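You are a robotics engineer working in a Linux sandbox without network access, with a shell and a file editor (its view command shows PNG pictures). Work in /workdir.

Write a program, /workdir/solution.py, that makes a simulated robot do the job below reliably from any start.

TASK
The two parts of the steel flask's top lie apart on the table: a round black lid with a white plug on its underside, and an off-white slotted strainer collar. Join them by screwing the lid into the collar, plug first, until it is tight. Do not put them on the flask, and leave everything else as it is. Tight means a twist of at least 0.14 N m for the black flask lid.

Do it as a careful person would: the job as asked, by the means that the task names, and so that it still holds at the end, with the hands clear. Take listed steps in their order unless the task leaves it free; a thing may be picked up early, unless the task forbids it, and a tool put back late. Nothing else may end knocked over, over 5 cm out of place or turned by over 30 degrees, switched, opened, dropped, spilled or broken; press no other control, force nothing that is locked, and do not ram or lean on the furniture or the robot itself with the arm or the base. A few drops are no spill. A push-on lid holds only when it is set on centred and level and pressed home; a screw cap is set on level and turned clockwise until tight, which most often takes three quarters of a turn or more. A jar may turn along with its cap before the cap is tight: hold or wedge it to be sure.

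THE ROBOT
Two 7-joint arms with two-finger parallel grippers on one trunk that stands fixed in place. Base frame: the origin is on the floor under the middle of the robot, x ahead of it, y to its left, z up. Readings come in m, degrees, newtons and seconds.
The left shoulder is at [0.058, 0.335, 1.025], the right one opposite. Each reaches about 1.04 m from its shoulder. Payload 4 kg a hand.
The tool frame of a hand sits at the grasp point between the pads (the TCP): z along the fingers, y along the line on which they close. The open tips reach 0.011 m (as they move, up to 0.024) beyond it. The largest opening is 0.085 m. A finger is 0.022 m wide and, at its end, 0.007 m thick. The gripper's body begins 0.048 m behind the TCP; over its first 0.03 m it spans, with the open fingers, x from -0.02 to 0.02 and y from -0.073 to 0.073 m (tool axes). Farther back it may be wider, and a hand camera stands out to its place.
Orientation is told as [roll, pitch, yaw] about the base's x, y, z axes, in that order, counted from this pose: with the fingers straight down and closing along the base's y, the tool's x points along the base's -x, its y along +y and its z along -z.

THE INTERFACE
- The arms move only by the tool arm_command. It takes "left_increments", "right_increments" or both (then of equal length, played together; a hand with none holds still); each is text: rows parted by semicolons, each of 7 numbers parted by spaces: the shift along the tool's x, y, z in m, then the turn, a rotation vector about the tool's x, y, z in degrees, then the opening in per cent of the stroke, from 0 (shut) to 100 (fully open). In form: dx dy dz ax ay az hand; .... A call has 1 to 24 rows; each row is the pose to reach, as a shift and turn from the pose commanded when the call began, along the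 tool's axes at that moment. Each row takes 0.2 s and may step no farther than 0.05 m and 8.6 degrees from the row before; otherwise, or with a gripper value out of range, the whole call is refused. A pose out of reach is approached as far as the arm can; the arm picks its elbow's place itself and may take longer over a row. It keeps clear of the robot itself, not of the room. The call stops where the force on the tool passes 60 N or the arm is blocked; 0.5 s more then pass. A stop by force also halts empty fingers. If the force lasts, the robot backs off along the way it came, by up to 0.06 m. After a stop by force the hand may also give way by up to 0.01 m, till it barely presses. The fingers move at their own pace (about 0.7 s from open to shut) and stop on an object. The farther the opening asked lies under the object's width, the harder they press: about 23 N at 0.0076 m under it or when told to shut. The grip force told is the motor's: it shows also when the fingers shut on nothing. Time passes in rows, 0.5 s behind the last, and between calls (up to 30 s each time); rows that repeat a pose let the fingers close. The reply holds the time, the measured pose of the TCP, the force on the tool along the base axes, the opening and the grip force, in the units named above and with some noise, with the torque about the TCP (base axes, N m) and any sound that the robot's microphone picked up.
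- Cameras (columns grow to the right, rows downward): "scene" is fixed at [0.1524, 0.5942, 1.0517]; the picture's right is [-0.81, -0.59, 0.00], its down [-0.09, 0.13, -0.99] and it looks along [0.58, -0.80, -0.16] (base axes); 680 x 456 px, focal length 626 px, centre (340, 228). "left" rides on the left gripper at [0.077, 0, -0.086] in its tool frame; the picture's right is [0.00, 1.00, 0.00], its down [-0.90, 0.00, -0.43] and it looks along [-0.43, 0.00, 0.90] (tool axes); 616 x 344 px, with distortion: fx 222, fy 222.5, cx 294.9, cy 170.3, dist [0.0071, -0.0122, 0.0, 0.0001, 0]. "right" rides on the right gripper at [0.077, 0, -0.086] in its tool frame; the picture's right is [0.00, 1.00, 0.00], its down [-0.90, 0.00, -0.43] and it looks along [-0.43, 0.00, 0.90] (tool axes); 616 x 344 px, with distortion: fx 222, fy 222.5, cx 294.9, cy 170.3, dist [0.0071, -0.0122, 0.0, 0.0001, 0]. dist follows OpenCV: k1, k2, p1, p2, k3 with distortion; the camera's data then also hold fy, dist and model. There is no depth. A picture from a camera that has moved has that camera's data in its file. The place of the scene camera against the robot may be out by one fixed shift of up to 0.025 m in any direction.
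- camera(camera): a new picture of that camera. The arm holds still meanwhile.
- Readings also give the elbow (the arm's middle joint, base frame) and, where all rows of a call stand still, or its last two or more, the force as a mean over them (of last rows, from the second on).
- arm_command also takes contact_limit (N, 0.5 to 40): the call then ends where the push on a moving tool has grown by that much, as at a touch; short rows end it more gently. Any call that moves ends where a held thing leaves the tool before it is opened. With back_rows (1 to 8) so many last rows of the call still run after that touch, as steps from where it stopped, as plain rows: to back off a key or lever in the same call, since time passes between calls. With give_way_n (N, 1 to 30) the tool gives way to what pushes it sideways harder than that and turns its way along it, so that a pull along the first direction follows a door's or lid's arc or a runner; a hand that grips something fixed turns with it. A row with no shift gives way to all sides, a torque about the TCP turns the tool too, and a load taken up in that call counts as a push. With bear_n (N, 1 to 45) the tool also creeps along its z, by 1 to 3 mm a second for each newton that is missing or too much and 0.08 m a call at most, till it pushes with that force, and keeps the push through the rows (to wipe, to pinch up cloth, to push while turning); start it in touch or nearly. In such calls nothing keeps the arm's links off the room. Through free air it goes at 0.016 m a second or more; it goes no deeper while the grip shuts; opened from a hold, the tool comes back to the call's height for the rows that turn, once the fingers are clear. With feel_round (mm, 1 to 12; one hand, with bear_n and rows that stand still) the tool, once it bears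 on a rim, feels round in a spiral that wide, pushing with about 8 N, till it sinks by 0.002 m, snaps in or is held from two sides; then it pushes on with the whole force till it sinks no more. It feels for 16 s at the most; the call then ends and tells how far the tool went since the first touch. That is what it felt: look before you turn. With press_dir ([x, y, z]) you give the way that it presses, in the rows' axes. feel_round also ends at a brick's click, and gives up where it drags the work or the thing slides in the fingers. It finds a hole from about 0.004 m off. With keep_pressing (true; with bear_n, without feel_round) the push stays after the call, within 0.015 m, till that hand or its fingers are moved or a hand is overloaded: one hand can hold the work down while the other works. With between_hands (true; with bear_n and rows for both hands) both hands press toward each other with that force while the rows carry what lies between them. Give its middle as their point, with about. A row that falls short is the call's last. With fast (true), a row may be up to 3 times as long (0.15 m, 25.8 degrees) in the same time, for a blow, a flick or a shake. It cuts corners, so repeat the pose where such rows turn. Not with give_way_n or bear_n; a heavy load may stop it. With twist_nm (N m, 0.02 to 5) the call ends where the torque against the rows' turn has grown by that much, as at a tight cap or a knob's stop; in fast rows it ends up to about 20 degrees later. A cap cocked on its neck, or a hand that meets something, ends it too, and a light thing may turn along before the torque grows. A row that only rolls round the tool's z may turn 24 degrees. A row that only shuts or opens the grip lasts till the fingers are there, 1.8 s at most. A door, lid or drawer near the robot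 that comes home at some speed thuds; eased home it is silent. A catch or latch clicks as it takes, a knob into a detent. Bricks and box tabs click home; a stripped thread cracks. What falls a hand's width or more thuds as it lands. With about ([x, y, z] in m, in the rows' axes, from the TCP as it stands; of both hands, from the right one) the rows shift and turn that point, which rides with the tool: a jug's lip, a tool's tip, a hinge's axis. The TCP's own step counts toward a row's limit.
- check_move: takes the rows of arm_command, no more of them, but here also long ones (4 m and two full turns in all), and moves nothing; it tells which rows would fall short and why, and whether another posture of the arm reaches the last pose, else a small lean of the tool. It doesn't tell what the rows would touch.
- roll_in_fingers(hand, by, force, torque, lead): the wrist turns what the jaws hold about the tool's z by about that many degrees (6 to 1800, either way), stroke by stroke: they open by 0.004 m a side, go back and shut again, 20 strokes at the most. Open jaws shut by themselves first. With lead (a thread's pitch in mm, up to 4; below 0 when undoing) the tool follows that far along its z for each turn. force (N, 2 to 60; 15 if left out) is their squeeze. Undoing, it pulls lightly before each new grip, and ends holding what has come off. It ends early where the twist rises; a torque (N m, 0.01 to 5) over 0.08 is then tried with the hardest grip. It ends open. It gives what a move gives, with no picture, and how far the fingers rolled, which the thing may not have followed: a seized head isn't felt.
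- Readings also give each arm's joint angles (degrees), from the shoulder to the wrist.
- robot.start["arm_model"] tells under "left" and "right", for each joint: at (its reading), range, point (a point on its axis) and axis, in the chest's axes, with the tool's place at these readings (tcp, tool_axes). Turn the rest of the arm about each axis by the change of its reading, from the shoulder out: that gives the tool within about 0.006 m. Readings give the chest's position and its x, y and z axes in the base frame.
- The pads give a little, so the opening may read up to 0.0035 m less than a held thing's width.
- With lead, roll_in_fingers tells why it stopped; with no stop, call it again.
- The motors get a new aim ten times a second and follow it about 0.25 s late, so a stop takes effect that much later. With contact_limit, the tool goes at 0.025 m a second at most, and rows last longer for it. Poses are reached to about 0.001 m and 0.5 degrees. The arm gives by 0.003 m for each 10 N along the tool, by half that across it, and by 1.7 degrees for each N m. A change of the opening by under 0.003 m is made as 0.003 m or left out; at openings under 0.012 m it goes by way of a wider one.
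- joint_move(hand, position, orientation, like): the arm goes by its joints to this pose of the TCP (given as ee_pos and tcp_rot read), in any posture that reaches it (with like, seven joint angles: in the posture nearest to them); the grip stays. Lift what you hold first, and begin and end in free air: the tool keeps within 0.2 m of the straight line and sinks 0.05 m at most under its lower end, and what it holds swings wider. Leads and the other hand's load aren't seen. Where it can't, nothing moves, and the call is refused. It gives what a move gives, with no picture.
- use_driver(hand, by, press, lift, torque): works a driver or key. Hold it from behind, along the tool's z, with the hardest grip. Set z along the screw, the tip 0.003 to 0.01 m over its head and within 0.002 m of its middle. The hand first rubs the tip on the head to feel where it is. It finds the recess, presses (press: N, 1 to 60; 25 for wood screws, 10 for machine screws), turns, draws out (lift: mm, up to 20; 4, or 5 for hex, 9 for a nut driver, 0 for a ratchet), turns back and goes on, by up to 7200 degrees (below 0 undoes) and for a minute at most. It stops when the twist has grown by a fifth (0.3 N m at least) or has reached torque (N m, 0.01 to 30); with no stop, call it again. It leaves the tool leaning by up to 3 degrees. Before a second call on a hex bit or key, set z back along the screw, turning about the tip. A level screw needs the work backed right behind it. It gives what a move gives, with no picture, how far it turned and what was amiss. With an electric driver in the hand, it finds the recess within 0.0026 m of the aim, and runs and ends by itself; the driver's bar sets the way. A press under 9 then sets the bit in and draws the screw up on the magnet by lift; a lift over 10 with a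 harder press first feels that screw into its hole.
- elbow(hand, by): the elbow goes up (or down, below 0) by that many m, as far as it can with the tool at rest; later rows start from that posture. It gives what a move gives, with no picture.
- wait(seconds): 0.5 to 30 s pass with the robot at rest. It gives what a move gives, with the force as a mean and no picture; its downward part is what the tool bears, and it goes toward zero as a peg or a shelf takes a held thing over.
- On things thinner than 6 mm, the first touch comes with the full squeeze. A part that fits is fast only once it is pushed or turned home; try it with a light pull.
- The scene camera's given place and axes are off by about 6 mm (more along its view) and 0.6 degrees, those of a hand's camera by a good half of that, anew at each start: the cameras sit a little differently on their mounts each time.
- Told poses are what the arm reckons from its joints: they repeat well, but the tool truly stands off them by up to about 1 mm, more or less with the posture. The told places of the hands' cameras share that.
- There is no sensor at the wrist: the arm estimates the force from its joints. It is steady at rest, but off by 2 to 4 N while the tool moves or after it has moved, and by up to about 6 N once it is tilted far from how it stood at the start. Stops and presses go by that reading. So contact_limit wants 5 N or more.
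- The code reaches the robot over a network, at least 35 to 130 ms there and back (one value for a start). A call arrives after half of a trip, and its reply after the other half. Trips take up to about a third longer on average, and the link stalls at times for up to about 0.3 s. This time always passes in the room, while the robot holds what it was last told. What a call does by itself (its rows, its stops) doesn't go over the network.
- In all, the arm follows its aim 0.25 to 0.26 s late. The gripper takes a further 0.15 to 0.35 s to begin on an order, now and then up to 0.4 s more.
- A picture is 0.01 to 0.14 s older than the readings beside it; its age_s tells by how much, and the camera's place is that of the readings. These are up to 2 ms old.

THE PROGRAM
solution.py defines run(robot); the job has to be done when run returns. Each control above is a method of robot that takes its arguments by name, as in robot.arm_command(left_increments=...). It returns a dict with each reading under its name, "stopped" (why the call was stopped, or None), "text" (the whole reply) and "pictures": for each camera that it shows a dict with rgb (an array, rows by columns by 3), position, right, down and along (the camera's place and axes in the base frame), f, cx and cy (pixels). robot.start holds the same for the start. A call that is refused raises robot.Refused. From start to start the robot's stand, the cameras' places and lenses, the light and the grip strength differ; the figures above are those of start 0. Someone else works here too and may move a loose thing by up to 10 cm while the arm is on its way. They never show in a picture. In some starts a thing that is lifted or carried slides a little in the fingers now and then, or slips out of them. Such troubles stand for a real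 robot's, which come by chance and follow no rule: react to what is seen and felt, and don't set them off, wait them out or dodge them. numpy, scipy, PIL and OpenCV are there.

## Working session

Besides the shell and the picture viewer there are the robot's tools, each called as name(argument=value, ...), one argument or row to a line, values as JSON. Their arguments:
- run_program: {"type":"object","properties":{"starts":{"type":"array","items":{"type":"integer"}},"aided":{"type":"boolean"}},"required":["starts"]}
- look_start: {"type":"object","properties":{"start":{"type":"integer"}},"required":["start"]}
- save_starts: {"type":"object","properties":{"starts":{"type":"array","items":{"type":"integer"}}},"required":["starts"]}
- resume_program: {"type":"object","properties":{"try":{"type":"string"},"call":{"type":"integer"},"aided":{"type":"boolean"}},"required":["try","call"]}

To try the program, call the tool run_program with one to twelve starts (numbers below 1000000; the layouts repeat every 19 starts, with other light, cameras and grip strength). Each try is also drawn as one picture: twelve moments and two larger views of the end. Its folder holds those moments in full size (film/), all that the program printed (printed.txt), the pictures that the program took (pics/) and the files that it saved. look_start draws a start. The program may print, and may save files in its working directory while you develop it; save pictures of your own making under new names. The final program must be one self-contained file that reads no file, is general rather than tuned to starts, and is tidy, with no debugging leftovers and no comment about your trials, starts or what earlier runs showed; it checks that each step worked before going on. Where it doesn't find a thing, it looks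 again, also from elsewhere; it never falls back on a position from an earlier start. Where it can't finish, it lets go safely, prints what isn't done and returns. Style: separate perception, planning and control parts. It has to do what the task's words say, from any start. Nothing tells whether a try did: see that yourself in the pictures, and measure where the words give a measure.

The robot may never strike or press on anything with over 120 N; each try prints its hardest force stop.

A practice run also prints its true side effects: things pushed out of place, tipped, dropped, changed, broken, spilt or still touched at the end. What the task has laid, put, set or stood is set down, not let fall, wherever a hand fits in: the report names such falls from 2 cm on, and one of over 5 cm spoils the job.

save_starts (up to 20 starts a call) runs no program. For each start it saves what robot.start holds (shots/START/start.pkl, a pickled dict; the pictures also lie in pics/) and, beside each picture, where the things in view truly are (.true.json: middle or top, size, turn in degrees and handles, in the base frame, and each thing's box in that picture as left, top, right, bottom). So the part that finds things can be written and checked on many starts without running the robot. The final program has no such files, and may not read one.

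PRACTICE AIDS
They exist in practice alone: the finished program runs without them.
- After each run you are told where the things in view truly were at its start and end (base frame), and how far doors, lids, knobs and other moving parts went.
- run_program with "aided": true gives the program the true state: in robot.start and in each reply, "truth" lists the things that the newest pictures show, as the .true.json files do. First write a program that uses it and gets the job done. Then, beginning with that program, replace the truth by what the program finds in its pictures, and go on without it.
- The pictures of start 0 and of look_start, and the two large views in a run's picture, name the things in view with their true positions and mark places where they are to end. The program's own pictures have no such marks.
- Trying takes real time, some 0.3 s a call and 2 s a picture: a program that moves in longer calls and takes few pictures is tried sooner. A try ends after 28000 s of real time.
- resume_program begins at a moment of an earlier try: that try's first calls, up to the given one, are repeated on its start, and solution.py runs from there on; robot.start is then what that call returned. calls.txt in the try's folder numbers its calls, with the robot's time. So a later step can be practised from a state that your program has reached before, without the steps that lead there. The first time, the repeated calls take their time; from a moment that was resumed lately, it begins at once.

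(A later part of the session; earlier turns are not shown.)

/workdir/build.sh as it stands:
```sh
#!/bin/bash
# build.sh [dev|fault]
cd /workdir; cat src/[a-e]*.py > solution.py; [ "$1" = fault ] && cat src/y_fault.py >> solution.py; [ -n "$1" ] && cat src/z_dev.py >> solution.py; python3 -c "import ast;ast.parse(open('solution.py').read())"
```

run_program(
  starts=[108,109],
  aided=true,
)

```text
start 108: the program ran to its end; ended at 244 s after 148 calls; force stops 0; side effects: none; picture: runs/024_start108/film.png
truly, at the start (base frame, m): white strainer collar middle [0.736, -0.052, 0.758], turned -90.0 degrees; wipe pack lid middle [0.685, -0.255, 0.79], turned to -0.0 degrees (shut 0.0, open 150.0); wet wipe pack middle [0.685, -0.256, 0.766], turned -158.0 degrees; crumpled wipe middle [0.641, -0.052, 0.748], its own corners [[0.618, 0.014, 0.745], [0.59, -0.071, 0.75], [0.662, -0.13, 0.749], [0.656, 0.031, 0.743]], 51% lying open; black flask lid middle [0.694, 0.078, 0.752], turned -90.0 degrees; used toothpick middle [0.697, 0.002, 0.741], turned -114.0 degrees; folded wipe middle [0.796, 0.084, 0.74], its own corners [[0.861, 0.148, 0.74], [0.828, -0.014, 0.74], [0.77, 0.008, 0.74], [0.855, 0.143, 0.741]], 63% lying open; steel flask middle [0.871, -0.08, 0.846], turned 150.0 degrees
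truly, at the end (base frame, m): white strainer collar middle [0.691, 0.077, 0.769], turned -85.0 degrees; wipe pack lid middle [0.685, -0.255, 0.79], turned to -0.0 degrees (shut 0.0, open 150.0); wet wipe pack middle [0.685, -0.256, 0.766], turned -158.0 degrees; crumpled wipe middle [0.641, -0.052, 0.748], its own corners [[0.618, 0.014, 0.745], [0.59, -0.071, 0.75], [0.662, -0.13, 0.749], [0.656, 0.031, 0.743]], 51% lying open; steel flask middle [0.871, -0.08, 0.846], turned 150.0 degrees; black flask lid middle [0.691, 0.077, 0.752], turned -95.0 degrees; used toothpick middle [0.697, 0.002, 0.741], turned -114.0 degrees; folded wipe middle [0.796, 0.084, 0.74], its own corners [[0.861, 0.148, 0.74], [0.828, -0.014, 0.74], [0.77, 0.008, 0.74], [0.855, 0.143, 0.741]], 63% lying open; steel cup middle [0.915, -0.373, 0.766], turned -90.0 degrees
truly, parts that move: wipe pack lid turns from 0 (shut) to 150 (open) degrees: -0 at the start, -0 to -0 on the way, -0 at the end; flat remote brighter key slides from 0 (shut) to 1 (open) mm: -0 at the start, -0 to -0 on the way, -0 at the end; flat remote number nine key slides from 0 (shut) to 1 (open) mm: -0 at the start, -0 to -0 on the way, -0 at the end; flat remote number six key slides from 0 (shut) to 1 (open) mm: -0 at the start, -0 to -0 on the way, -0 at the end; flat remote channel up key slides from 0 (shut) to 1 (open) mm: -0 at the start, -0 to -0 on the way, -0 at the end; flat remote channel down key slides from 0 (shut) to 1 (open) mm: -0 at the start, -0 to -0 on the way, -0 at the end; flat remote mute key slides from 0 (shut) to 1 (open) mm: -0 at the start, -0 to -0 on the way, -0 at the end; flat remote number three key slides from 0 (shut) to 1 (open) mm: -0 at the start, -0 to -0 on the way, -0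 at the end
survey 23 T-2.0+-1.1 lid 0.1,1.4 col 0.1,2.0
hold_lid 34 lid -0.7,0.7 29.7 0.7596
set_on 55 T0.1 lid -0.4,0.1 c-l 0,0,21 180 180 rel 349.0
tighten 135 T0.1 lid 2.6,0.1 c-l 0,0,16 180 180 rel 350.0
Done: tight after 369 degrees, at a twist of 0.67 N m.
6 0:rel349/0.14 24:rel13/0.20 311:rel300/0.18 335:rel323/0.17 359:rel346/0.27 366:rel350/0.59

start 109: the program ran to its end; ended at 244 s after 154 calls; force stops 0; side effects: none; picture: runs/024_start109/film.png
truly, at the start (base frame, m): white strainer collar middle [0.736, -0.052, 0.758], turned -90.0 degrees; wipe pack lid middle [0.685, -0.255, 0.79], turned to -0.0 degrees (shut 0.0, open 150.0); black flask lid middle [0.694, 0.078, 0.752], turned -90.0 degrees; wet wipe pack middle [0.685, -0.256, 0.766], turned -158.0 degrees; crumpled wipe middle [0.641, -0.052, 0.748], its own corners [[0.618, 0.014, 0.745], [0.59, -0.071, 0.75], [0.662, -0.13, 0.749], [0.656, 0.031, 0.743]], 51% lying open; used toothpick middle [0.697, 0.002, 0.741], turned -114.0 degrees; folded wipe middle [0.796, 0.084, 0.74], its own corners [[0.861, 0.148, 0.74], [0.828, -0.014, 0.74], [0.77, 0.008, 0.74], [0.855, 0.143, 0.741]], 63% lying open; steel flask middle [0.871, -0.08, 0.846], turned 150.0 degrees
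truly, at the end (base frame, m): white strainer collar middle [0.691, 0.075, 0.769], turned -84.0 degrees; wipe pack lid middle [0.685, -0.255, 0.79], turned to -0.0 degrees (shut 0.0, open 150.0); wet wipe pack middle [0.685, -0.256, 0.766], turned -158.0 degrees; crumpled wipe middle [0.641, -0.052, 0.748], its own corners [[0.618, 0.014, 0.745], [0.59, -0.071, 0.75], [0.662, -0.13, 0.749], [0.656, 0.031, 0.743]], 51% lying open; steel flask middle [0.871, -0.08, 0.846], turned 150.0 degrees; black flask lid middle [0.691, 0.075, 0.752], turned -96.0 degrees; used toothpick middle [0.697, 0.002, 0.741], turned -114.0 degrees; folded wipe middle [0.796, 0.084, 0.74], its own corners [[0.861, 0.148, 0.74], [0.828, -0.014, 0.74], [0.77, 0.008, 0.74], [0.855, 0.143, 0.741]], 63% lying open; steel cup middle [0.915, -0.373, 0.766], turned -90.0 degrees
truly, parts that move: wipe pack lid turns from 0 (shut) to 150 (open) degrees: -0 at the start, -0 to -0 on the way, -0 at the end; flat remote brighter key slides from 0 (shut) to 1 (open) mm: -0 at the start, -0 to -0 on the way, -0 at the end; flat remote number nine key slides from 0 (shut) to 1 (open) mm: -0 at the start, -0 to -0 on the way, -0 at the end; flat remote number six key slides from 0 (shut) to 1 (open) mm: -0 at the start, -0 to -0 on the way, -0 at the end; flat remote channel up key slides from 0 (shut) to 1 (open) mm: -0 at the start, -0 to -0 on the way, -0 at the end; flat remote channel down key slides from 0 (shut) to 1 (open) mm: -0 at the start, -0 to -0 on the way, -0 at the end; flat remote number three key slides from 0 (shut) to 1 (open) mm: -0 at the start, -0 to -0 on the way, -0 at the end; flat remote power key slides from 0 (shut) to 1 (open) mm: -0 at the start, -0 to -0 on the way, -0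 at the end
survey 27 T-0.4+-0.9 lid -1.1,0.7 col -1.1,2.0
hold_lid 38 lid -1.2,0.7 21.4 0.7599
set_on 60 T-0.1 lid -2.2,1.4 c-l -1,0,20 179 180 rel 349.0
INHAND 66 [-10.  -0.  19.] 180
tighten 140 T-0.1 lid 1.8,3.4 c-l 0,0,16 180 180 rel 348.0
Done: tight after 368 degrees, at a twist of 0.63 N m.
6 0:rel349/-0.09 24:rel13/-0.08 312:rel297/-0.04 336:rel322/0.07 359:rel345/0.23 365:rel348/0.46
```

```bash
cd /workdir; for s in 108 109; do grep -n camera runs/023_start$s/calls.txt | tail -5 | tr '\n' ';'; echo; sed -n 56,68p runs/023_start$s/calls.txt | tr '\n' ';'; echo; done
cat > solution.py <<'E'
def run(robot):
    for cam in ("right","left"):
        r=robot.camera(camera=cam)
        print(cam,[(a['name'][:5],a['centre'],a.get('yaw')) for a in r.get('truth',[]) if 'collar' in a['name'] or 'black' in a['name']])
    print(r['right_opening'],r['right_ee_pos'],r['right_tcp_rot'],r['right_ft_torque'],r['left_ft_torque'])
E
```

```text
43:43 51.4 s camera;46:46 54.9 s camera;50:50 59.6 s camera;52:52 61.8 s camera;150:150 239.9 s camera;
56 69.2 s arm_command;57 73.1 s arm_command;58 74.3 s arm_command;59 75.7 s arm_command;60 77.4 s arm_command;61 81.6 s arm_command;62 82.4 s arm_command;63 83.1 s arm_command;64 83.9 s arm_command;65 84.7 s arm_command;66 86.0 s arm_command;67 87.6 s arm_command;68 89.4 s arm_command;
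49:49 58.6 s camera;52:52 62.1 s camera;56:56 66.8 s camera;58:58 69.0 s camera;146:146 235.2 s camera;
56 66.8 s camera;57 69.0 s arm_command;58 69.0 s camera;59 72.0 s arm_command;60 73.6 s arm_command;61 74.6 s arm_command;62 76.3 s arm_command;63 80.1 s arm_command;64 81.2 s arm_command;65 82.6 s arm_command;66 84.2 s arm_command;67 88.1 s arm_command;68 89.2 s arm_command;
```

resume_program(
  try="023_start108",
  call=56,
  aided=true,
)

```text
start 108: the program crashed; ended at 69 s after 2 calls; force stops 0; side effects: flask collar is still touched; flask lid is still touched; picture: runs/025_start108/film.png
truly, at the start (base frame, m): white strainer collar middle [0.736, -0.052, 0.758], turned -90.0 degrees; wipe pack lid middle [0.685, -0.255, 0.79], turned to -0.0 degrees (shut 0.0, open 150.0); wet wipe pack middle [0.685, -0.256, 0.766], turned -158.0 degrees; crumpled wipe middle [0.641, -0.052, 0.748], its own corners [[0.618, 0.014, 0.745], [0.59, -0.071, 0.75], [0.662, -0.13, 0.749], [0.656, 0.031, 0.743]], 51% lying open; black flask lid middle [0.694, 0.078, 0.752], turned -90.0 degrees; used toothpick middle [0.697, 0.002, 0.741], turned -114.0 degrees; folded wipe middle [0.796, 0.084, 0.74], its own corners [[0.861, 0.148, 0.74], [0.828, -0.014, 0.74], [0.77, 0.008, 0.74], [0.855, 0.143, 0.741]], 63% lying open; steel flask middle [0.871, -0.08, 0.846], turned 150.0 degrees
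truly, at the end (base frame, m): white strainer collar middle [0.693, 0.077, 0.773], turned -77.0 degrees; black flask lid middle [0.693, 0.077, 0.753], turned -91.0 degrees; used toothpick middle [0.697, 0.002, 0.741], turned -114.0 degrees; folded wipe middle [0.796, 0.084, 0.74], its own corners [[0.861, 0.148, 0.74], [0.828, -0.014, 0.74], [0.77, 0.008, 0.74], [0.855, 0.143, 0.741]], 63% lying open; crumpled wipe middle [0.641, -0.052, 0.748], its own corners [[0.618, 0.014, 0.745], [0.59, -0.071, 0.75], [0.662, -0.13, 0.749], [0.656, 0.031, 0.743]], 51% lying open; steel flask middle [0.871, -0.08, 0.846], turned 150.0 degrees; water bottle middle [0.919, -0.005, 0.829], turned -90.0 degrees; flat remote channel up key middle [0.981, 0.201, 0.754], slid to -0.0 (shut 0.0, open 0.001); flat remote channel down key middle [0.979, 0.213, 0.754], slid to -0.0 (shut 0.0, open 0.001); flat remote control middle [1.001, 0.159, 0.747], turned -82.0 degrees; wipe pack lid middle [0.685, -0.255, 0.79], turned to -0.0 degrees (shut 0.0, open 150.0); wet wipe pack middle [0.685, -0.256, 0.766], turned -158.0 degrees; frosted bottle middle [1.061, -0.135, 0.821], turned -90.0 degrees
truly, parts that move: wipe pack lid turns from 0 (shut) to 150 (open) degrees: -0 at the start, -0 to -0 on the way, -0 at the end; flat remote channel up key slides from 0 (shut) to 1 (open) mm: -0 at the start, -0 to -0 on the way, -0 at the end; flat remote channel down key slides from 0 (shut) to 1 (open) mm: -0 at the start, -0 to -0 on the way, -0 at the end
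right [('white', [0.693, 0.077, 0.773], -77.0), ('black', [0.693, 0.077, 0.753], -91.0)]
left [('white', [0.693, 0.077, 0.773], -77.0), ('black', [0.693, 0.077, 0.753], -91.0)]
Traceback (most recent call last):
  File "solution.py", line 5, in run
    print(r['right_opening'],r['right_ee_pos'],r['right_tcp_rot'],r['right_ft_torque'],r['left_ft_torque'])
          ~^^^^^^^^^^^^^^^^^
KeyError: 'right_opening'
```

resume_program(
  try="023_start109",
  call=62,
  aided=true,
)

```text
start 109: the program crashed; ended at 76 s after 2 calls; force stops 0; side effects: flask collar is still touched; flask lid is still touched; picture: runs/026_start109/film.png
truly, at the start (base frame, m): white strainer collar middle [0.736, -0.052, 0.758], turned -90.0 degrees; wipe pack lid middle [0.685, -0.255, 0.79], turned to -0.0 degrees (shut 0.0, open 150.0); black flask lid middle [0.694, 0.078, 0.752], turned -90.0 degrees; wet wipe pack middle [0.685, -0.256, 0.766], turned -158.0 degrees; crumpled wipe middle [0.641, -0.052, 0.748], its own corners [[0.618, 0.014, 0.745], [0.59, -0.071, 0.75], [0.662, -0.13, 0.749], [0.656, 0.031, 0.743]], 51% lying open; used toothpick middle [0.697, 0.002, 0.741], turned -114.0 degrees; folded wipe middle [0.796, 0.084, 0.74], its own corners [[0.861, 0.148, 0.74], [0.828, -0.014, 0.74], [0.77, 0.008, 0.74], [0.855, 0.143, 0.741]], 63% lying open; steel flask middle [0.871, -0.08, 0.846], turned 150.0 degrees
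truly, at the end (base frame, m): white strainer collar middle [0.693, 0.077, 0.773], turned -78.0 degrees; black flask lid middle [0.693, 0.077, 0.753], turned -93.0 degrees; used toothpick middle [0.697, 0.002, 0.741], turned -114.0 degrees; folded wipe middle [0.796, 0.084, 0.74], its own corners [[0.861, 0.148, 0.74], [0.828, -0.014, 0.74], [0.77, 0.008, 0.74], [0.855, 0.143, 0.741]], 63% lying open; crumpled wipe middle [0.641, -0.052, 0.748], its own corners [[0.618, 0.014, 0.745], [0.59, -0.071, 0.75], [0.662, -0.13, 0.749], [0.656, 0.031, 0.743]], 51% lying open; steel flask middle [0.871, -0.08, 0.846], turned 150.0 degrees; water bottle middle [0.919, -0.005, 0.829], turned -90.0 degrees; flat remote channel up key middle [0.981, 0.201, 0.754], slid to -0.0 (shut 0.0, open 0.001); flat remote channel down key middle [0.979, 0.213, 0.754], slid to -0.0 (shut 0.0, open 0.001); flat remote control middle [1.001, 0.159, 0.747], turned -82.0 degrees; wipe pack lid middle [0.685, -0.255, 0.79], turned to -0.0 degrees (shut 0.0, open 150.0); wet wipe pack middle [0.685, -0.256, 0.766], turned -158.0 degrees; frosted bottle middle [1.061, -0.135, 0.821], turned -90.0 degrees
truly, parts that move: wipe pack lid turns from 0 (shut) to 150 (open) degrees: -0 at the start, -0 to -0 on the way, -0 at the end; flat remote channel up key slides from 0 (shut) to 1 (open) mm: -0 at the start, -0 to -0 on the way, -0 at the end; flat remote channel down key slides from 0 (shut) to 1 (open) mm: -0 at the start, -0 to -0 on the way, -0 at the end
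right [('white', [0.693, 0.077, 0.773], -78.0), ('black', [0.693, 0.077, 0.753], -93.0)]
left [('white', [0.693, 0.077, 0.773], -78.0), ('black', [0.693, 0.077, 0.753], -93.0)]
Traceback (most recent call last):
  File "solution.py", line 5, in run
    print(r['right_opening'],r['right_ee_pos'],r['right_tcp_rot'],r['right_ft_torque'],r['left_ft_torque'])
          ~^^^^^^^^^^^^^^^^^
KeyError: 'right_opening'
```

```bash
cd /workdir && ./build.sh && cmp solution.py old/final_v3.py && echo restored
```

```text
restored
```

run_program(
  starts=[2113,3514,4715,5916,7117,8318,19519,120720,321921,523122,724323,925524],
)

```text
start 2113: the program ran to its end; ended at 241 s after 144 calls; force stops 0; side effects: none; picture: runs/027_start2113/film.png
truly, at the start (base frame, m): white strainer collar middle [0.736, -0.002, 0.758], turned -90.0 degrees; black flask lid middle [0.694, 0.128, 0.752], turned -90.0 degrees; wipe pack lid middle [0.685, -0.205, 0.79], turned to -0.0 degrees (shut 0.0, open 150.0); crumpled wipe middle [0.641, -0.002, 0.748], its own corners [[0.618, 0.064, 0.745], [0.59, -0.021, 0.75], [0.663, -0.08, 0.749], [0.656, 0.081, 0.743]], 51% lying open; wet wipe pack middle [0.685, -0.205, 0.766], turned -158.0 degrees; used toothpick middle [0.697, 0.052, 0.741], turned -114.0 degrees; folded wipe middle [0.796, 0.134, 0.74], its own corners [[0.861, 0.198, 0.74], [0.828, 0.036, 0.74], [0.77, 0.058, 0.74], [0.855, 0.194, 0.741]], 63% lying open
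truly, at the end (base frame, m): 
truly, parts that move: wipe pack lid turns from 0 (shut) to 150 (open) degrees: -0 at the start, -0 to -0 on the way, -0 at the end; flat remote channel up key slides from 0 (shut) to 1 (open) mm: -0 at the start, -0 to -0 on the way, -0 at the end; flat remote channel down key slides from 0 (shut) to 1 (open) mm: -0 at the start, -0 to -0 on the way, -0 at the end; flat remote mute key slides from 0 (shut) to 1 (open) mm: -0 at the start, -0 to -0 on the way, -0 at the end; flat remote back key slides from 0 (shut) to 1 (open) mm: -0 at the start, -0 to -0 on the way, -0 at the end; flat remote brighter key slides from 0 (shut) to 1 (open) mm: -0 at the start, -0 to -0 on the way, -0 at the end; flat remote number nine key slides from 0 (shut) to 1 (open) mm: -0 at the start, -0 to -0 on the way, -0 at the end; flat remote number six key slides from 0 (shut) to 1 (open) mm: -0 at the start, -0 to -0 on the way, -0 at the end
Done: tight after 369 degrees, at a twist of 0.73 N m.

start 3514: the program ran to its end; ended at 243 s after 142 calls; force stops 0; side effects: none; picture: runs/027_start3514/film.png
truly, at the start (base frame, m): white strainer collar middle [0.736, -0.052, 0.758], turned -90.0 degrees; black flask lid middle [0.694, 0.078, 0.752], turned -90.0 degrees; wipe pack lid middle [0.685, -0.255, 0.79], turned to -0.0 degrees (shut 0.0, open 150.0); wet wipe pack middle [0.685, -0.256, 0.766], turned -158.0 degrees; folded wipe middle [0.796, 0.084, 0.74], its own corners [[0.861, 0.148, 0.74], [0.828, -0.014, 0.74], [0.77, 0.008, 0.74], [0.855, 0.143, 0.741]], 63% lying open; crumpled wipe middle [0.641, -0.052, 0.748], its own corners [[0.618, 0.014, 0.745], [0.59, -0.071, 0.75], [0.662, -0.13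, 0.749], [0.656, 0.031, 0.743]], 51% lying open; used toothpick middle [0.697, 0.002, 0.741], turned -114.0 degrees; steel flask middle [0.871, -0.08, 0.846], turned 150.0 degrees
truly, at the end (base frame, m): 
truly, parts that move: wipe pack lid turns from 0 (shut) to 150 (open) degrees: -0 at the start, -0 to -0 on the way, -0 at the end; flat remote brighter key slides from 0 (shut) to 1 (open) mm: -0 at the start, -0 to -0 on the way, -0 at the end; flat remote number nine key slides from 0 (shut) to 1 (open) mm: -0 at the start, -0 to -0 on the way, -0 at the end; flat remote number six key slides from 0 (shut) to 1 (open) mm: -0 at the start, -0 to -0 on the way, -0 at the end; flat remote channel up key slides from 0 (shut) to 1 (open) mm: -0 at the start, -0 to -0 on the way, -0 at the end; flat remote channel down key slides from 0 (shut) to 1 (open) mm: -0 at the start, -0 to -0 on the way, -0 at the end; flat remote number three key slides from 0 (shut) to 1 (open) mm: -0 at the start, -0 to -0 on the way, -0 at the end; flat remote power key slides from 0 (shut) to 1 (open) mm: -0 at the start, -0 to -0 on the way, -0 at the end
Done: tight after 368 degrees, at a twist of 0.95 N m.

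start 4715: the program ran to its end; ended at 231 s after 137 calls; force stops 0; side effects: none; picture: runs/027_start4715/film.png
truly, at the start (base frame, m): white strainer collar middle [0.686, -0.052, 0.758], turned -90.0 degrees; wipe pack lid middle [0.635, -0.255, 0.79], turned to -0.0 degrees (shut 0.0, open 150.0); wet wipe pack middle [0.635, -0.255, 0.766], turned -158.0 degrees; crumpled wipe middle [0.591, -0.052, 0.748], its own corners [[0.568, 0.014, 0.745], [0.54, -0.071, 0.75], [0.613, -0.13, 0.749], [0.606, 0.031, 0.743]], 51% lying open; steel flask middle [0.821, -0.08, 0.846], turned 150.0 degrees; used toothpick middle [0.647, 0.002, 0.741], turned -114.0 degrees; black flask lid middle [0.644, 0.078, 0.752], turned -90.0 degrees; steel cup middle [0.865, -0.373, 0.766], turned -90.0 degrees; water bottle middle [0.869, -0.004, 0.829], turned -90.0 degrees; folded wipe middle [0.746, 0.084, 0.74], its own corners [[0.811, 0.148, 0.74], [0.778, -0.014, 0.74], [0.72, 0.008, 0.74], [0.805, 0.144, 0.741]], 63% lying open
truly, at the end (base frame, m): 
truly, parts that move: wipe pack lid turns from 0 (shut) to 150 (open) degrees: -0 at the start, -0 to -0 on the way, -0 at the end; flat remote brighter key slides from 0 (shut) to 1 (open) mm: -0 at the start, -0 to -0 on the way, -0 at the end; flat remote number nine key slides from 0 (shut) to 1 (open) mm: -0 at the start, -0 to -0 on the way, -0 at the end; flat remote channel up key slides from 0 (shut) to 1 (open) mm: -0 at the start, -0 to -0 on the way, -0 at the end; flat remote channel down key slides from 0 (shut) to 1 (open) mm: -0 at the start, -0 to -0 on the way, -0 at the end; flat remote mute key slides from 0 (shut) to 1 (open) mm: -0 at the start, -0 to -0 on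 the way, -0 at the end; flat remote number three key slides from 0 (shut) to 1 (open) mm: -0 at the start, -0 to -0 on the way, -0 at the end; flat remote power key slides from 0 (shut) to 1 (open) mm: -0 at the start, -0 to -0 on the way, -0 at the end
Done: tight after 360 degrees, at a twist of 0.51 N m.

start 5916: the program ran to its end; ended at 265 s after 152 calls; force stops 0; side effects: none; picture: runs/027_start5916/film.png
truly, at the start (base frame, m): white strainer collar middle [0.736, -0.002, 0.758], turned -90.0 degrees; black flask lid middle [0.694, 0.128, 0.752], turned -90.0 degrees; wipe pack lid middle [0.685, -0.205, 0.79], turned to -0.0 degrees (shut 0.0, open 150.0); crumpled wipe middle [0.641, -0.002, 0.748], its own corners [[0.618, 0.064, 0.745], [0.59, -0.021, 0.75], [0.663, -0.08, 0.749], [0.656, 0.081, 0.743]], 51% lying open; wet wipe pack middle [0.685, -0.205, 0.766], turned -158.0 degrees; folded wipe middle [0.796, 0.134, 0.74], its own corners [[0.861, 0.198, 0.74], [0.828, 0.036, 0.74], [0.77, 0.058, 0.74], [0.855, 0.194, 0.741]], 63% lying open; used toothpick middle [0.697, 0.052, 0.741], turned -114.0 degrees
truly, at the end (base frame, m): 
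truly, parts that move: wipe pack lid turns from 0 (shut) to 150 (open) degrees: -0 at the start, -0 to -0 on the way, -0 at the end; flat remote channel up key slides from 0 (shut) to 1 (open) mm: -0 at the start, -0 to -0 on the way, -0 at the end; flat remote channel down key slides from 0 (shut) to 1 (open) mm: -0 at the start, -0 to -0 on the way, -0 at the end; flat remote mute key slides from 0 (shut) to 1 (open) mm: -0 at the start, -0 to -0 on the way, -0 at the end; flat remote back key slides from 0 (shut) to 1 (open) mm: -0 at the start, -0 to -0 on the way, -0 at the end; flat remote volume down key slides from 0 (shut) to 1 (open) mm: -0 at the start, -0 to -0 on the way, -0 at the end; flat remote brighter key slides from 0 (shut) to 1 (open) mm: -0 at the start, -0 to -0 on the way, -0 at the end; flat remote number nine key slides from 0 (shut) to 1 (open) mm: -0 at the start, -0 to -0 on the way, -0 at the end
Done: tight after 369 degrees, at a twist of 0.76 N m.

start 7117: the program ran to its end; ended at 247 s after 150 calls; force stops 0; side effects: none; picture: runs/027_start7117/film.png
truly, at the start (base frame, m): white strainer collar middle [0.736, -0.052, 0.758], turned -90.0 degrees; wipe pack lid middle [0.685, -0.255, 0.79], turned to -0.0 degrees (shut 0.0, open 150.0); wet wipe pack middle [0.685, -0.255, 0.766], turned -158.0 degrees; black flask lid middle [0.694, 0.078, 0.752], turned -90.0 degrees; crumpled wipe middle [0.641, -0.052, 0.748], its own corners [[0.618, 0.014, 0.745], [0.59, -0.071, 0.75], [0.663, -0.13, 0.749], [0.656, 0.031, 0.743]], 51% lying open; folded wipe middle [0.796, 0.084, 0.74], its own corners [[0.861, 0.148, 0.74], [0.828, -0.014, 0.74], [0.77, 0.008, 0.74], [0.855, 0.144, 0.741]], 63%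 lying open
truly, at the end (base frame, m): 
truly, parts that move: wipe pack lid turns from 0 (shut) to 150 (open) degrees: -0 at the start, -0 to -0 on the way, -0 at the end; flat remote brighter key slides from 0 (shut) to 1 (open) mm: -0 at the start, -0 to -0 on the way, -0 at the end; flat remote number nine key slides from 0 (shut) to 1 (open) mm: -0 at the start, -0 to -0 on the way, -0 at the end; flat remote channel up key slides from 0 (shut) to 1 (open) mm: -0 at the start, -0 to -0 on the way, -0 at the end; flat remote channel down key slides from 0 (shut) to 1 (open) mm: -0 at the start, -0 to -0 on the way, -0 at the end; flat remote mute key slides from 0 (shut) to 1 (open) mm: -0 at the start, -0 to -0 on the way, -0 at the end; flat remote number three key slides from 0 (shut) to 1 (open) mm: -0 at the start, -0 to -0 on the way, -0 at the end; flat remote power key slides from 0 (shut) to 1 (open) mm: -0 at the start, -0 to -0 on the way, -0 at the end
Done: tight after 366 degrees, at a twist of 0.63 N m.

start 8318: the program ran to its end; ended at 238 s after 136 calls; force stops 0; side effects: none; picture: runs/027_start8318/film.png
truly, at the start (base frame, m): white strainer collar middle [0.736, -0.052, 0.758], turned -90.0 degrees; wipe pack lid middle [0.685, -0.255, 0.79], turned to -0.0 degrees (shut 0.0, open 150.0); wet wipe pack middle [0.685, -0.255, 0.766], turned -158.0 degrees; crumpled wipe middle [0.641, -0.052, 0.748], its own corners [[0.618, 0.014, 0.745], [0.59, -0.071, 0.75], [0.663, -0.13, 0.749], [0.656, 0.031, 0.743]], 51% lying open; used toothpick middle [0.697, 0.002, 0.741], turned -114.0 degrees; steel flask middle [0.871, -0.08, 0.846], turned 150.0 degrees; black flask lid middle [0.694, 0.078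, 0.752], turned -90.0 degrees; steel cup middle [0.915, -0.373, 0.766], turned -90.0 degrees
truly, at the end (base frame, m): white strainer collar middle [0.692, 0.077, 0.769], turned -83.0 degrees; wipe pack lid middle [0.685, -0.255, 0.79], turned to -0.0 degrees (shut 0.0, open 150.0); wet wipe pack middle [0.685, -0.255, 0.766], turned -158.0 degrees; crumpled wipe middle [0.641, -0.052, 0.748], its own corners [[0.618, 0.014, 0.745], [0.59, -0.071, 0.75], [0.663, -0.13, 0.749], [0.656, 0.031, 0.743]], 51% lying open; steel flask middle [0.871, -0.08, 0.846], turned 150.0 degrees; black flask lid middle [0.692, 0.077, 0.752], turned -94.0 degrees; used toothpick middle [0.697, 0.002, 0.741], turned -114.0 degrees; folded wipe middle [0.796, 0.084, 0.74], its own corners [[0.861, 0.148, 0.74], [0.828, -0.014, 0.74], [0.77, 0.008, 0.74], [0.855, 0.144, 0.741]], 63% lying open; steel cup middle [0.915, -0.373, 0.766], turned -90.0 degrees
truly, parts that move: wipe pack lid turns from 0 (shut) to 150 (open) degrees: -0 at the start, -0 to -0 on the way, -0 at the end; flat remote brighter key slides from 0 (shut) to 1 (open) mm: -0 at the start, -0 to -0 on the way, -0 at the end; flat remote number nine key slides from 0 (shut) to 1 (open) mm: -0 at the start, -0 to -0 on the way, -0 at the end; flat remote number six key slides from 0 (shut) to 1 (open) mm: -0 at the start, -0 to -0 on the way, -0 at the end; flat remote channel up key slides from 0 (shut) to 1 (open) mm: -0 at the start, -0 to -0 on the way, -0 at the end; flat remote channel down key slides from 0 (shut) to 1 (open) mm: -0 at the start, -0 to -0 on the way, -0 at the end; flat remote mute key slides from 0 (shut) to 1 (open) mm: -0 at the start, -0 to -0 on the way, -0 at the end; flat remote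 number three key slides from 0 (shut) to 1 (open) mm: -0 at the start, -0 to -0 on the way, -0 at the end
Done: tight after 360 degrees, at a twist of 0.75 N m.

start 19519: the program ran to its end; ended at 248 s after 146 calls; force stops 0; side effects: none; picture: runs/027_start19519/film.png
truly, at the start (base frame, m): white strainer collar middle [0.686, -0.052, 0.758], turned -90.0 degrees; wipe pack lid middle [0.635, -0.255, 0.79], turned to -0.0 degrees (shut 0.0, open 150.0); wet wipe pack middle [0.635, -0.255, 0.766], turned -158.0 degrees; crumpled wipe middle [0.591, -0.052, 0.748], its own corners [[0.568, 0.014, 0.745], [0.54, -0.071, 0.75], [0.613, -0.13, 0.749], [0.606, 0.031, 0.743]], 51% lying open; black flask lid middle [0.644, 0.078, 0.752], turned -90.0 degrees; steel flask middle [0.821, -0.08, 0.846], turned 150.0 degrees; used toothpick middle [0.647, 0.002, 0.741], turned -114.0 degrees; steel cup middle [0.865, -0.373, 0.766], turned -90.0 degrees; folded wipe middle [0.746, 0.084, 0.74], its own corners [[0.811, 0.148, 0.74], [0.778, -0.014, 0.74], [0.72, 0.008, 0.74], [0.805, 0.144, 0.741]], 63% lying open; water bottle middle [0.869, -0.004, 0.829], turned -90.0 degrees
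truly, at the end (base frame, m): white strainer collar middle [0.642, 0.076, 0.769], turned -87.0 degrees; wipe pack lid middle [0.635, -0.255, 0.79], turned to -0.0 degrees (shut 0.0, open 150.0); wet wipe pack middle [0.635, -0.255, 0.766], turned -158.0 degrees; steel flask middle [0.821, -0.08, 0.846], turned 150.0 degrees; crumpled wipe middle [0.591, -0.052, 0.748], its own corners [[0.568, 0.014, 0.745], [0.54, -0.071, 0.75], [0.613, -0.13, 0.749], [0.606, 0.031, 0.743]], 51% lying open; black flask lid middle [0.642, 0.076, 0.752], turned -97.0 degrees; steel cup middle [0.865, -0.373, 0.766], turned -90.0 degrees; used toothpick middle [0.647, 0.002, 0.741], turned -114.0 degrees; folded wipe middle [0.746, 0.084, 0.74], its own corners [[0.811, 0.148, 0.74], [0.778, -0.014, 0.74], [0.72, 0.008, 0.74], [0.805, 0.144, 0.741]], 63% lying open; water bottle middle [0.869, -0.004, 0.829], turned -90.0 degrees; blue bottle cap middle [1.011, -0.134, 0.898], turned -90.0 degrees
truly, parts that move: wipe pack lid turns from 0 (shut) to 150 (open) degrees: -0 at the start, -0 to -0 on the way, -0 at the end; flat remote brighter key slides from 0 (shut) to 1 (open) mm: -0 at the start, -0 to -0 on the way, -0 at the end; flat remote number nine key slides from 0 (shut) to 1 (open) mm: -0 at the start, -0 to -0 on the way, -0 at the end; flat remote number six key slides from 0 (shut) to 1 (open) mm: -0 at the start, -0 to -0 on the way, -0 at the end; flat remote number three key slides from 0 (shut) to 1 (open) mm: -0 at the start, -0 to -0 on the way, -0 at the end; flat remote channel up key slides from 0 (shut) to 1 (open) mm: -0 at the start, -0 to -0 on the way, -0 at the end; flat remote channel down key slides from 0 (shut) to 1 (open) mm: -0 at the start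, -0 to -0 on the way, -0 at the end; flat remote power key slides from 0 (shut) to 1 (open) mm: -0 at the start, -0 to -0 on the way, -0 at the end
Done: tight after 373 degrees, at a twist of 0.49 N m.

start 120720: the program ran to its end; ended at 241 s after 143 calls; force stops 0; side effects: none; picture: runs/027_start120720/film.png
truly, at the start (base frame, m): white strainer collar middle [0.736, -0.052, 0.758], turned -90.0 degrees; wipe pack lid middle [0.685, -0.255, 0.79], turned to -0.0 degrees (shut 0.0, open 150.0); wet wipe pack middle [0.685, -0.255, 0.766], turned -158.0 degrees; crumpled wipe middle [0.641, -0.052, 0.748], its own corners [[0.618, 0.014, 0.745], [0.59, -0.071, 0.75], [0.663, -0.13, 0.749], [0.656, 0.031, 0.743]], 51% lying open; black flask lid middle [0.694, 0.078, 0.752], turned -90.0 degrees; folded wipe middle [0.796, 0.084, 0.74], its own corners [[0.861, 0.148, 0.74], [0.828, -0.014, 0.74], [0.77, 0.008, 0.74], [0.855, 0.144, 0.741]], 63% lying open; steel flask middle [0.871, -0.08, 0.846], turned 150.0 degrees
truly, at the end (base frame, m): 
truly, parts that move: wipe pack lid turns from 0 (shut) to 150 (open) degrees: -0 at the start, -0 to -0 on the way, -0 at the end; flat remote brighter key slides from 0 (shut) to 1 (open) mm: -0 at the start, -0 to -0 on the way, -0 at the end; flat remote number nine key slides from 0 (shut) to 1 (open) mm: -0 at the start, -0 to -0 on the way, -0 at the end; flat remote number six key slides from 0 (shut) to 1 (open) mm: -0 at the start, -0 to -0 on the way, -0 at the end; flat remote channel up key slides from 0 (shut) to 1 (open) mm: -0 at the start, -0 to -0 on the way, -0 at the end; flat remote channel down key slides from 0 (shut) to 1 (open) mm: -0 at the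 start, -0 to -0 on the way, -0 at the end; flat remote number three key slides from 0 (shut) to 1 (open) mm: -0 at the start, -0 to -0 on the way, -0 at the end; flat remote power key slides from 0 (shut) to 1 (open) mm: -0 at the start, -0 to -0 on the way, -0 at the end
Done: tight after 370 degrees, at a twist of 0.76 N m.

start 321921: the program ran to its end; ended at 256 s after 151 calls; force stops 0; side effects: none; picture: runs/027_start321921/film.png
truly, at the start (base frame, m): white strainer collar middle [0.736, -0.002, 0.758], turned -90.0 degrees; wipe pack lid middle [0.685, -0.205, 0.79], turned to -0.0 degrees (shut 0.0, open 150.0); wet wipe pack middle [0.685, -0.206, 0.766], turned -158.0 degrees; crumpled wipe middle [0.641, -0.002, 0.748], its own corners [[0.618, 0.064, 0.745], [0.59, -0.021, 0.75], [0.663, -0.08, 0.749], [0.656, 0.081, 0.743]], 51% lying open; black flask lid middle [0.694, 0.128, 0.752], turned -90.0 degrees; steel flask middle [0.871, -0.03, 0.846], turned 150.0 degrees; folded wipe middle [0.796, 0.134, 0.74], its own corners [[0.861, 0.198, 0.74], [0.828, 0.036, 0.74], [0.77, 0.058, 0.74], [0.855, 0.193, 0.741]], 63% lying open
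truly, at the end (base frame, m): white strainer collar middle [0.691, 0.127, 0.769], turned -86.0 degrees; wipe pack lid middle [0.685, -0.205, 0.79], turned to -0.0 degrees (shut 0.0, open 150.0); wet wipe pack middle [0.685, -0.206, 0.766], turned -158.0 degrees; black flask lid middle [0.691, 0.127, 0.752], turned -97.0 degrees; crumpled wipe middle [0.641, -0.002, 0.748], its own corners [[0.618, 0.064, 0.745], [0.59, -0.021, 0.75], [0.663, -0.08, 0.749], [0.656, 0.081, 0.743]], 51% lying open; folded wipe middle [0.796, 0.134, 0.74], its own corners [[0.861, 0.198, 0.74], [0.828, 0.036, 0.74], [0.77, 0.058, 0.74], [0.855, 0.193, 0.741]], 63% lying open; steel flask middle [0.871, -0.03, 0.846], turned 150.0 degrees; steel cup middle [0.915, -0.323, 0.766], turned -90.0 degrees; used toothpick middle [0.698, 0.052, 0.741], turned -114.0 degrees
truly, parts that move: wipe pack lid turns from 0 (shut) to 150 (open) degrees: -0 at the start, -0 to -0 on the way, -0 at the end; flat remote channel up key slides from 0 (shut) to 1 (open) mm: -0 at the start, -0 to -0 on the way, -0 at the end; flat remote channel down key slides from 0 (shut) to 1 (open) mm: -0 at the start, -0 to -0 on the way, -0 at the end; flat remote mute key slides from 0 (shut) to 1 (open) mm: -0 at the start, -0 to -0 on the way, -0 at the end; flat remote back key slides from 0 (shut) to 1 (open) mm: -0 at the start, -0 to -0 on the way, -0 at the end; flat remote volume down key slides from 0 (shut) to 1 (open) mm: -0 at the start, -0 to -0 on the way, -0 at the end; flat remote brighter key slides from 0 (shut) to 1 (open) mm: -0 at the start, -0 to -0 on the way, -0 at the end; flat remote number nine key slides from 0 (shut) to 1 (open) mm: -0 at the start, -0 to -0 on the way, -0 at the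 end
Done: tight after 372 degrees, at a twist of 0.77 N m.

start 523122: the program ran to its end; ended at 254 s after 152 calls; force stops 0; side effects: none; picture: runs/027_start523122/film.png
truly, at the start (base frame, m): white strainer collar middle [0.736, -0.052, 0.758], turned -90.0 degrees; wipe pack lid middle [0.685, -0.255, 0.79], turned to -0.0 degrees (shut 0.0, open 150.0); wet wipe pack middle [0.685, -0.256, 0.766], turned -158.0 degrees; crumpled wipe middle [0.641, -0.052, 0.748], its own corners [[0.618, 0.014, 0.745], [0.59, -0.071, 0.75], [0.662, -0.13, 0.749], [0.656, 0.031, 0.743]], 51% lying open; black flask lid middle [0.694, 0.078, 0.752], turned -90.0 degrees; folded wipe middle [0.796, 0.084, 0.74], its own corners [[0.861, 0.148, 0.74], [0.828, -0.014, 0.74], [0.77, 0.008, 0.74], [0.855, 0.143, 0.741]], 63% lying open; steel flask middle [0.871, -0.08, 0.846], turned 150.0 degrees
truly, at the end (base frame, m): 
truly, parts that move: wipe pack lid turns from 0 (shut) to 150 (open) degrees: -0 at the start, -0 to -0 on the way, -0 at the end; flat remote brighter key slides from 0 (shut) to 1 (open) mm: -0 at the start, -0 to -0 on the way, -0 at the end; flat remote number nine key slides from 0 (shut) to 1 (open) mm: -0 at the start, -0 to -0 on the way, -0 at the end; flat remote number six key slides from 0 (shut) to 1 (open) mm: -0 at the start, -0 to -0 on the way, -0 at the end; flat remote channel up key slides from 0 (shut) to 1 (open) mm: -0 at the start, -0 to -0 on the way, -0 at the end; flat remote channel down key slides from 0 (shut) to 1 (open) mm: -0 at the start, -0 to -0 on the way, -0 at the end; flat remote mute key slides from 0 (shut) to 1 (open) mm: -0 at the start, -0 to -0 on the way, -0 at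 the end; flat remote number three key slides from 0 (shut) to 1 (open) mm: -0 at the start, -0 to -0 on the way, -0 at the end
Done: tight after 370 degrees, at a twist of 0.80 N m.

start 724323: the program ran to its end; ended at 242 s after 157 calls; force stops 0; side effects: none; picture: runs/027_start724323/film.png
truly, at the start (base frame, m): white strainer collar middle [0.736, -0.052, 0.758], turned -90.0 degrees; wipe pack lid middle [0.685, -0.255, 0.79], turned to -0.0 degrees (shut 0.0, open 150.0); wet wipe pack middle [0.685, -0.256, 0.766], turned -158.0 degrees; crumpled wipe middle [0.641, -0.052, 0.748], its own corners [[0.618, 0.014, 0.745], [0.59, -0.071, 0.75], [0.662, -0.13, 0.749], [0.656, 0.031, 0.743]], 51% lying open; black flask lid middle [0.694, 0.078, 0.752], turned -90.0 degrees; used toothpick middle [0.697, 0.002, 0.741], turned -114.0 degrees; steel flask middle [0.871, -0.08, 0.846], turned 150.0 degrees; folded wipe middle [0.796, 0.084, 0.74], its own corners [[0.861, 0.148, 0.74], [0.828, -0.014, 0.74], [0.77, 0.008, 0.74], [0.855, 0.143, 0.741]], 63% lying open
truly, at the end (base frame, m): white strainer collar middle [0.692, 0.076, 0.769], turned -85.0 degrees; wipe pack lid middle [0.685, -0.255, 0.79], turned to -0.0 degrees (shut 0.0, open 150.0); wet wipe pack middle [0.685, -0.256, 0.766], turned -158.0 degrees; crumpled wipe middle [0.641, -0.052, 0.748], its own corners [[0.618, 0.014, 0.745], [0.59, -0.071, 0.75], [0.662, -0.13, 0.749], [0.656, 0.031, 0.743]], 51% lying open; steel flask middle [0.871, -0.08, 0.846], turned 150.0 degrees; black flask lid middle [0.692, 0.076, 0.752], turned -96.0 degrees; used toothpick middle [0.697, 0.002, 0.741], turned -114.0 degrees; folded wipe middle [0.796,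 0.084, 0.74], its own corners [[0.861, 0.148, 0.74], [0.828, -0.014, 0.74], [0.77, 0.008, 0.74], [0.855, 0.143, 0.741]], 63% lying open; steel cup middle [0.915, -0.373, 0.766], turned -90.0 degrees
truly, parts that move: wipe pack lid turns from 0 (shut) to 150 (open) degrees: -0 at the start, -0 to -0 on the way, -0 at the end; flat remote brighter key slides from 0 (shut) to 1 (open) mm: -0 at the start, -0 to -0 on the way, -0 at the end; flat remote number nine key slides from 0 (shut) to 1 (open) mm: -0 at the start, -0 to -0 on the way, -0 at the end; flat remote channel up key slides from 0 (shut) to 1 (open) mm: -0 at the start, -0 to -0 on the way, -0 at the end; flat remote channel down key slides from 0 (shut) to 1 (open) mm: -0 at the start, -0 to -0 on the way, -0 at the end; flat remote mute key slides from 0 (shut) to 1 (open) mm: -0 at the start, -0 to -0 on the way, -0 at the end; flat remote number three key slides from 0 (shut) to 1 (open) mm: -0 at the start, -0 to -0 on the way, -0 at the end; flat remote power key slides from 0 (shut) to 1 (open) mm: -0 at the start, -0 to -0 on the way, -0 at the end
Done: tight after 370 degrees, at a twist of 0.46 N m.

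start 925524: the program ran to its end; ended at 244 s after 161 calls; force stops 0; side effects: none; picture: runs/027_start925524/film.png
truly, at the start (base frame, m): white strainer collar middle [0.736, -0.052, 0.758], turned -90.0 degrees; wipe pack lid middle [0.685, -0.255, 0.79], turned to -0.0 degrees (shut 0.0, open 150.0); wet wipe pack middle [0.685, -0.256, 0.766], turned -158.0 degrees; crumpled wipe middle [0.641, -0.052, 0.748], its own corners [[0.618, 0.014, 0.745], [0.59, -0.071, 0.75], [0.662, -0.13, 0.749], [0.656, 0.031, 0.743]], 51% lying open; black flask lid middle [0.694, 0.078, 0.752], turned -90.0 degrees; used toothpick middle [0.697, 0.002, 0.741], turned -114.0 degrees; folded wipe middle [0.796, 0.084, 0.74], its own corners [[0.861, 0.148, 0.74], [0.828, -0.014, 0.74], [0.77, 0.008, 0.74], [0.855, 0.143, 0.741]], 63% lying open; steel flask middle [0.871, -0.08, 0.846], turned 150.0 degrees
truly, at the end (base frame, m): white strainer collar middle [0.69, 0.076, 0.769], turned -86.0 degrees; wipe pack lid middle [0.685, -0.255, 0.79], turned to -0.0 degrees (shut 0.0, open 150.0); wet wipe pack middle [0.685, -0.256, 0.766], turned -158.0 degrees; crumpled wipe middle [0.641, -0.052, 0.748], its own corners [[0.618, 0.014, 0.745], [0.59, -0.071, 0.75], [0.662, -0.13, 0.749], [0.656, 0.031, 0.743]], 51% lying open; steel flask middle [0.871, -0.08, 0.846], turned 150.0 degrees; black flask lid middle [0.69, 0.076, 0.752], turned -96.0 degrees; used toothpick middle [0.697, 0.002, 0.741], turned -114.0 degrees; folded wipe middle [0.796, 0.084, 0.74], its own corners [[0.861, 0.148, 0.74], [0.828, -0.014, 0.74], [0.77, 0.008, 0.74], [0.855, 0.143, 0.741]], 63% lying open; steel cup middle [0.915, -0.373, 0.766], turned -90.0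 degrees
truly, parts that move: wipe pack lid turns from 0 (shut) to 150 (open) degrees: -0 at the start, -0 to -0 on the way, -0 at the end; flat remote brighter key slides from 0 (shut) to 1 (open) mm: -0 at the start, -0 to -0 on the way, -0 at the end; flat remote number nine key slides from 0 (shut) to 1 (open) mm: -0 at the start, -0 to -0 on the way, -0 at the end; flat remote number six key slides from 0 (shut) to 1 (open) mm: -0 at the start, -0 to -0 on the way, -0 at the end; flat remote channel up key slides from 0 (shut) to 1 (open) mm: -0 at the start, -0 to -0 on the way, -0 at the end; flat remote channel down key slides from 0 (shut) to 1 (open) mm: -0 at the start, -0 to -0 on the way, -0 at the end; flat remote number three key slides from 0 (shut) to 1 (open) mm: -0 at the start, -0 to -0 on the way, -0 at the end; flat remote power key slides from 0 (shut) to 1 (open) mm: -0 at the start, -0 to -0 on the way, -0 at the end
Done: tight after 370 degrees, at a twist of 0.68 N m.
```

```bash
cd /workdir; python3 - <<'E'
import glob,cv2,numpy as np
t=[]
for s in(2113,3514,4715,5916,7117,120720,523122,925524):
    f=sorted(glob.glob(f'/workdir/runs/027_start{s}/pics/*right.png'))[-1]
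    im=cv2.imread(f); im=cv2.resize(im[110:270,220:400],None,fx=1.8,fy=1.8,interpolation=cv2.INTER_CUBIC); cv2.putText(im,str(s),(5,25),0,.8,(0,0,255),2); t.append(im)
cv2.imwrite('/workdir/pics/end.jpg',np.vstack([np.hstack(t[:4]),np.hstack(t[4:])]))
E
cat runs/023_*/printed.txt runs/027_*/printed.txt | grep -vc '^Done: tight'; cmp solution.py old/final_v3.py && echo final-in-place
```

```text
0
final-in-place
```

View /workdir/pics/end.jpg

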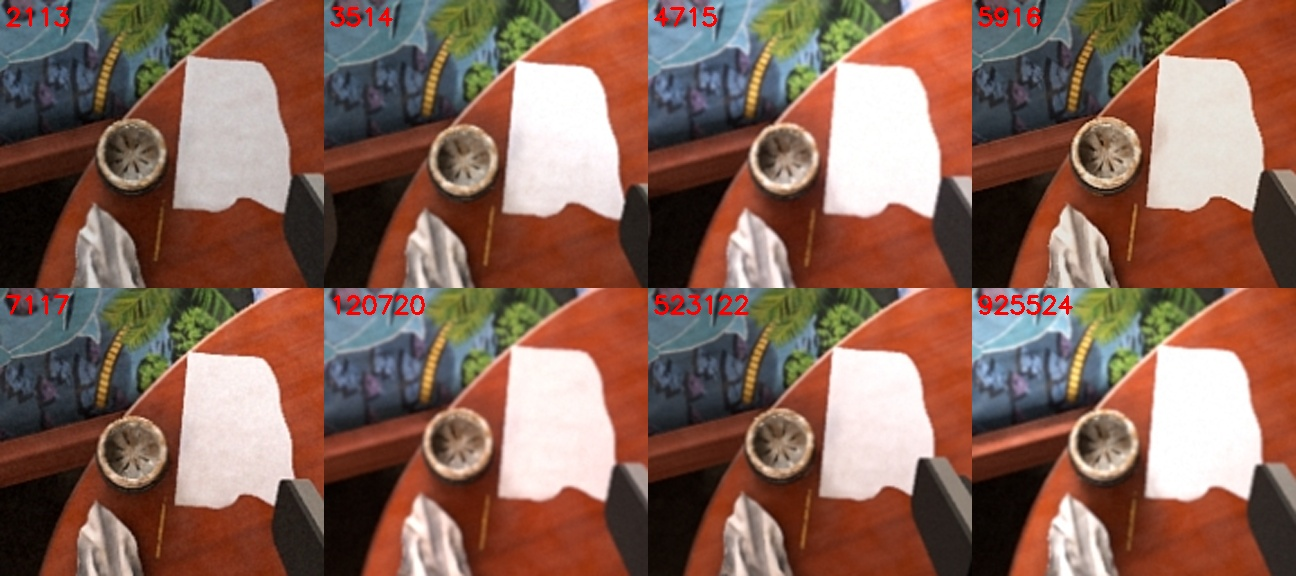

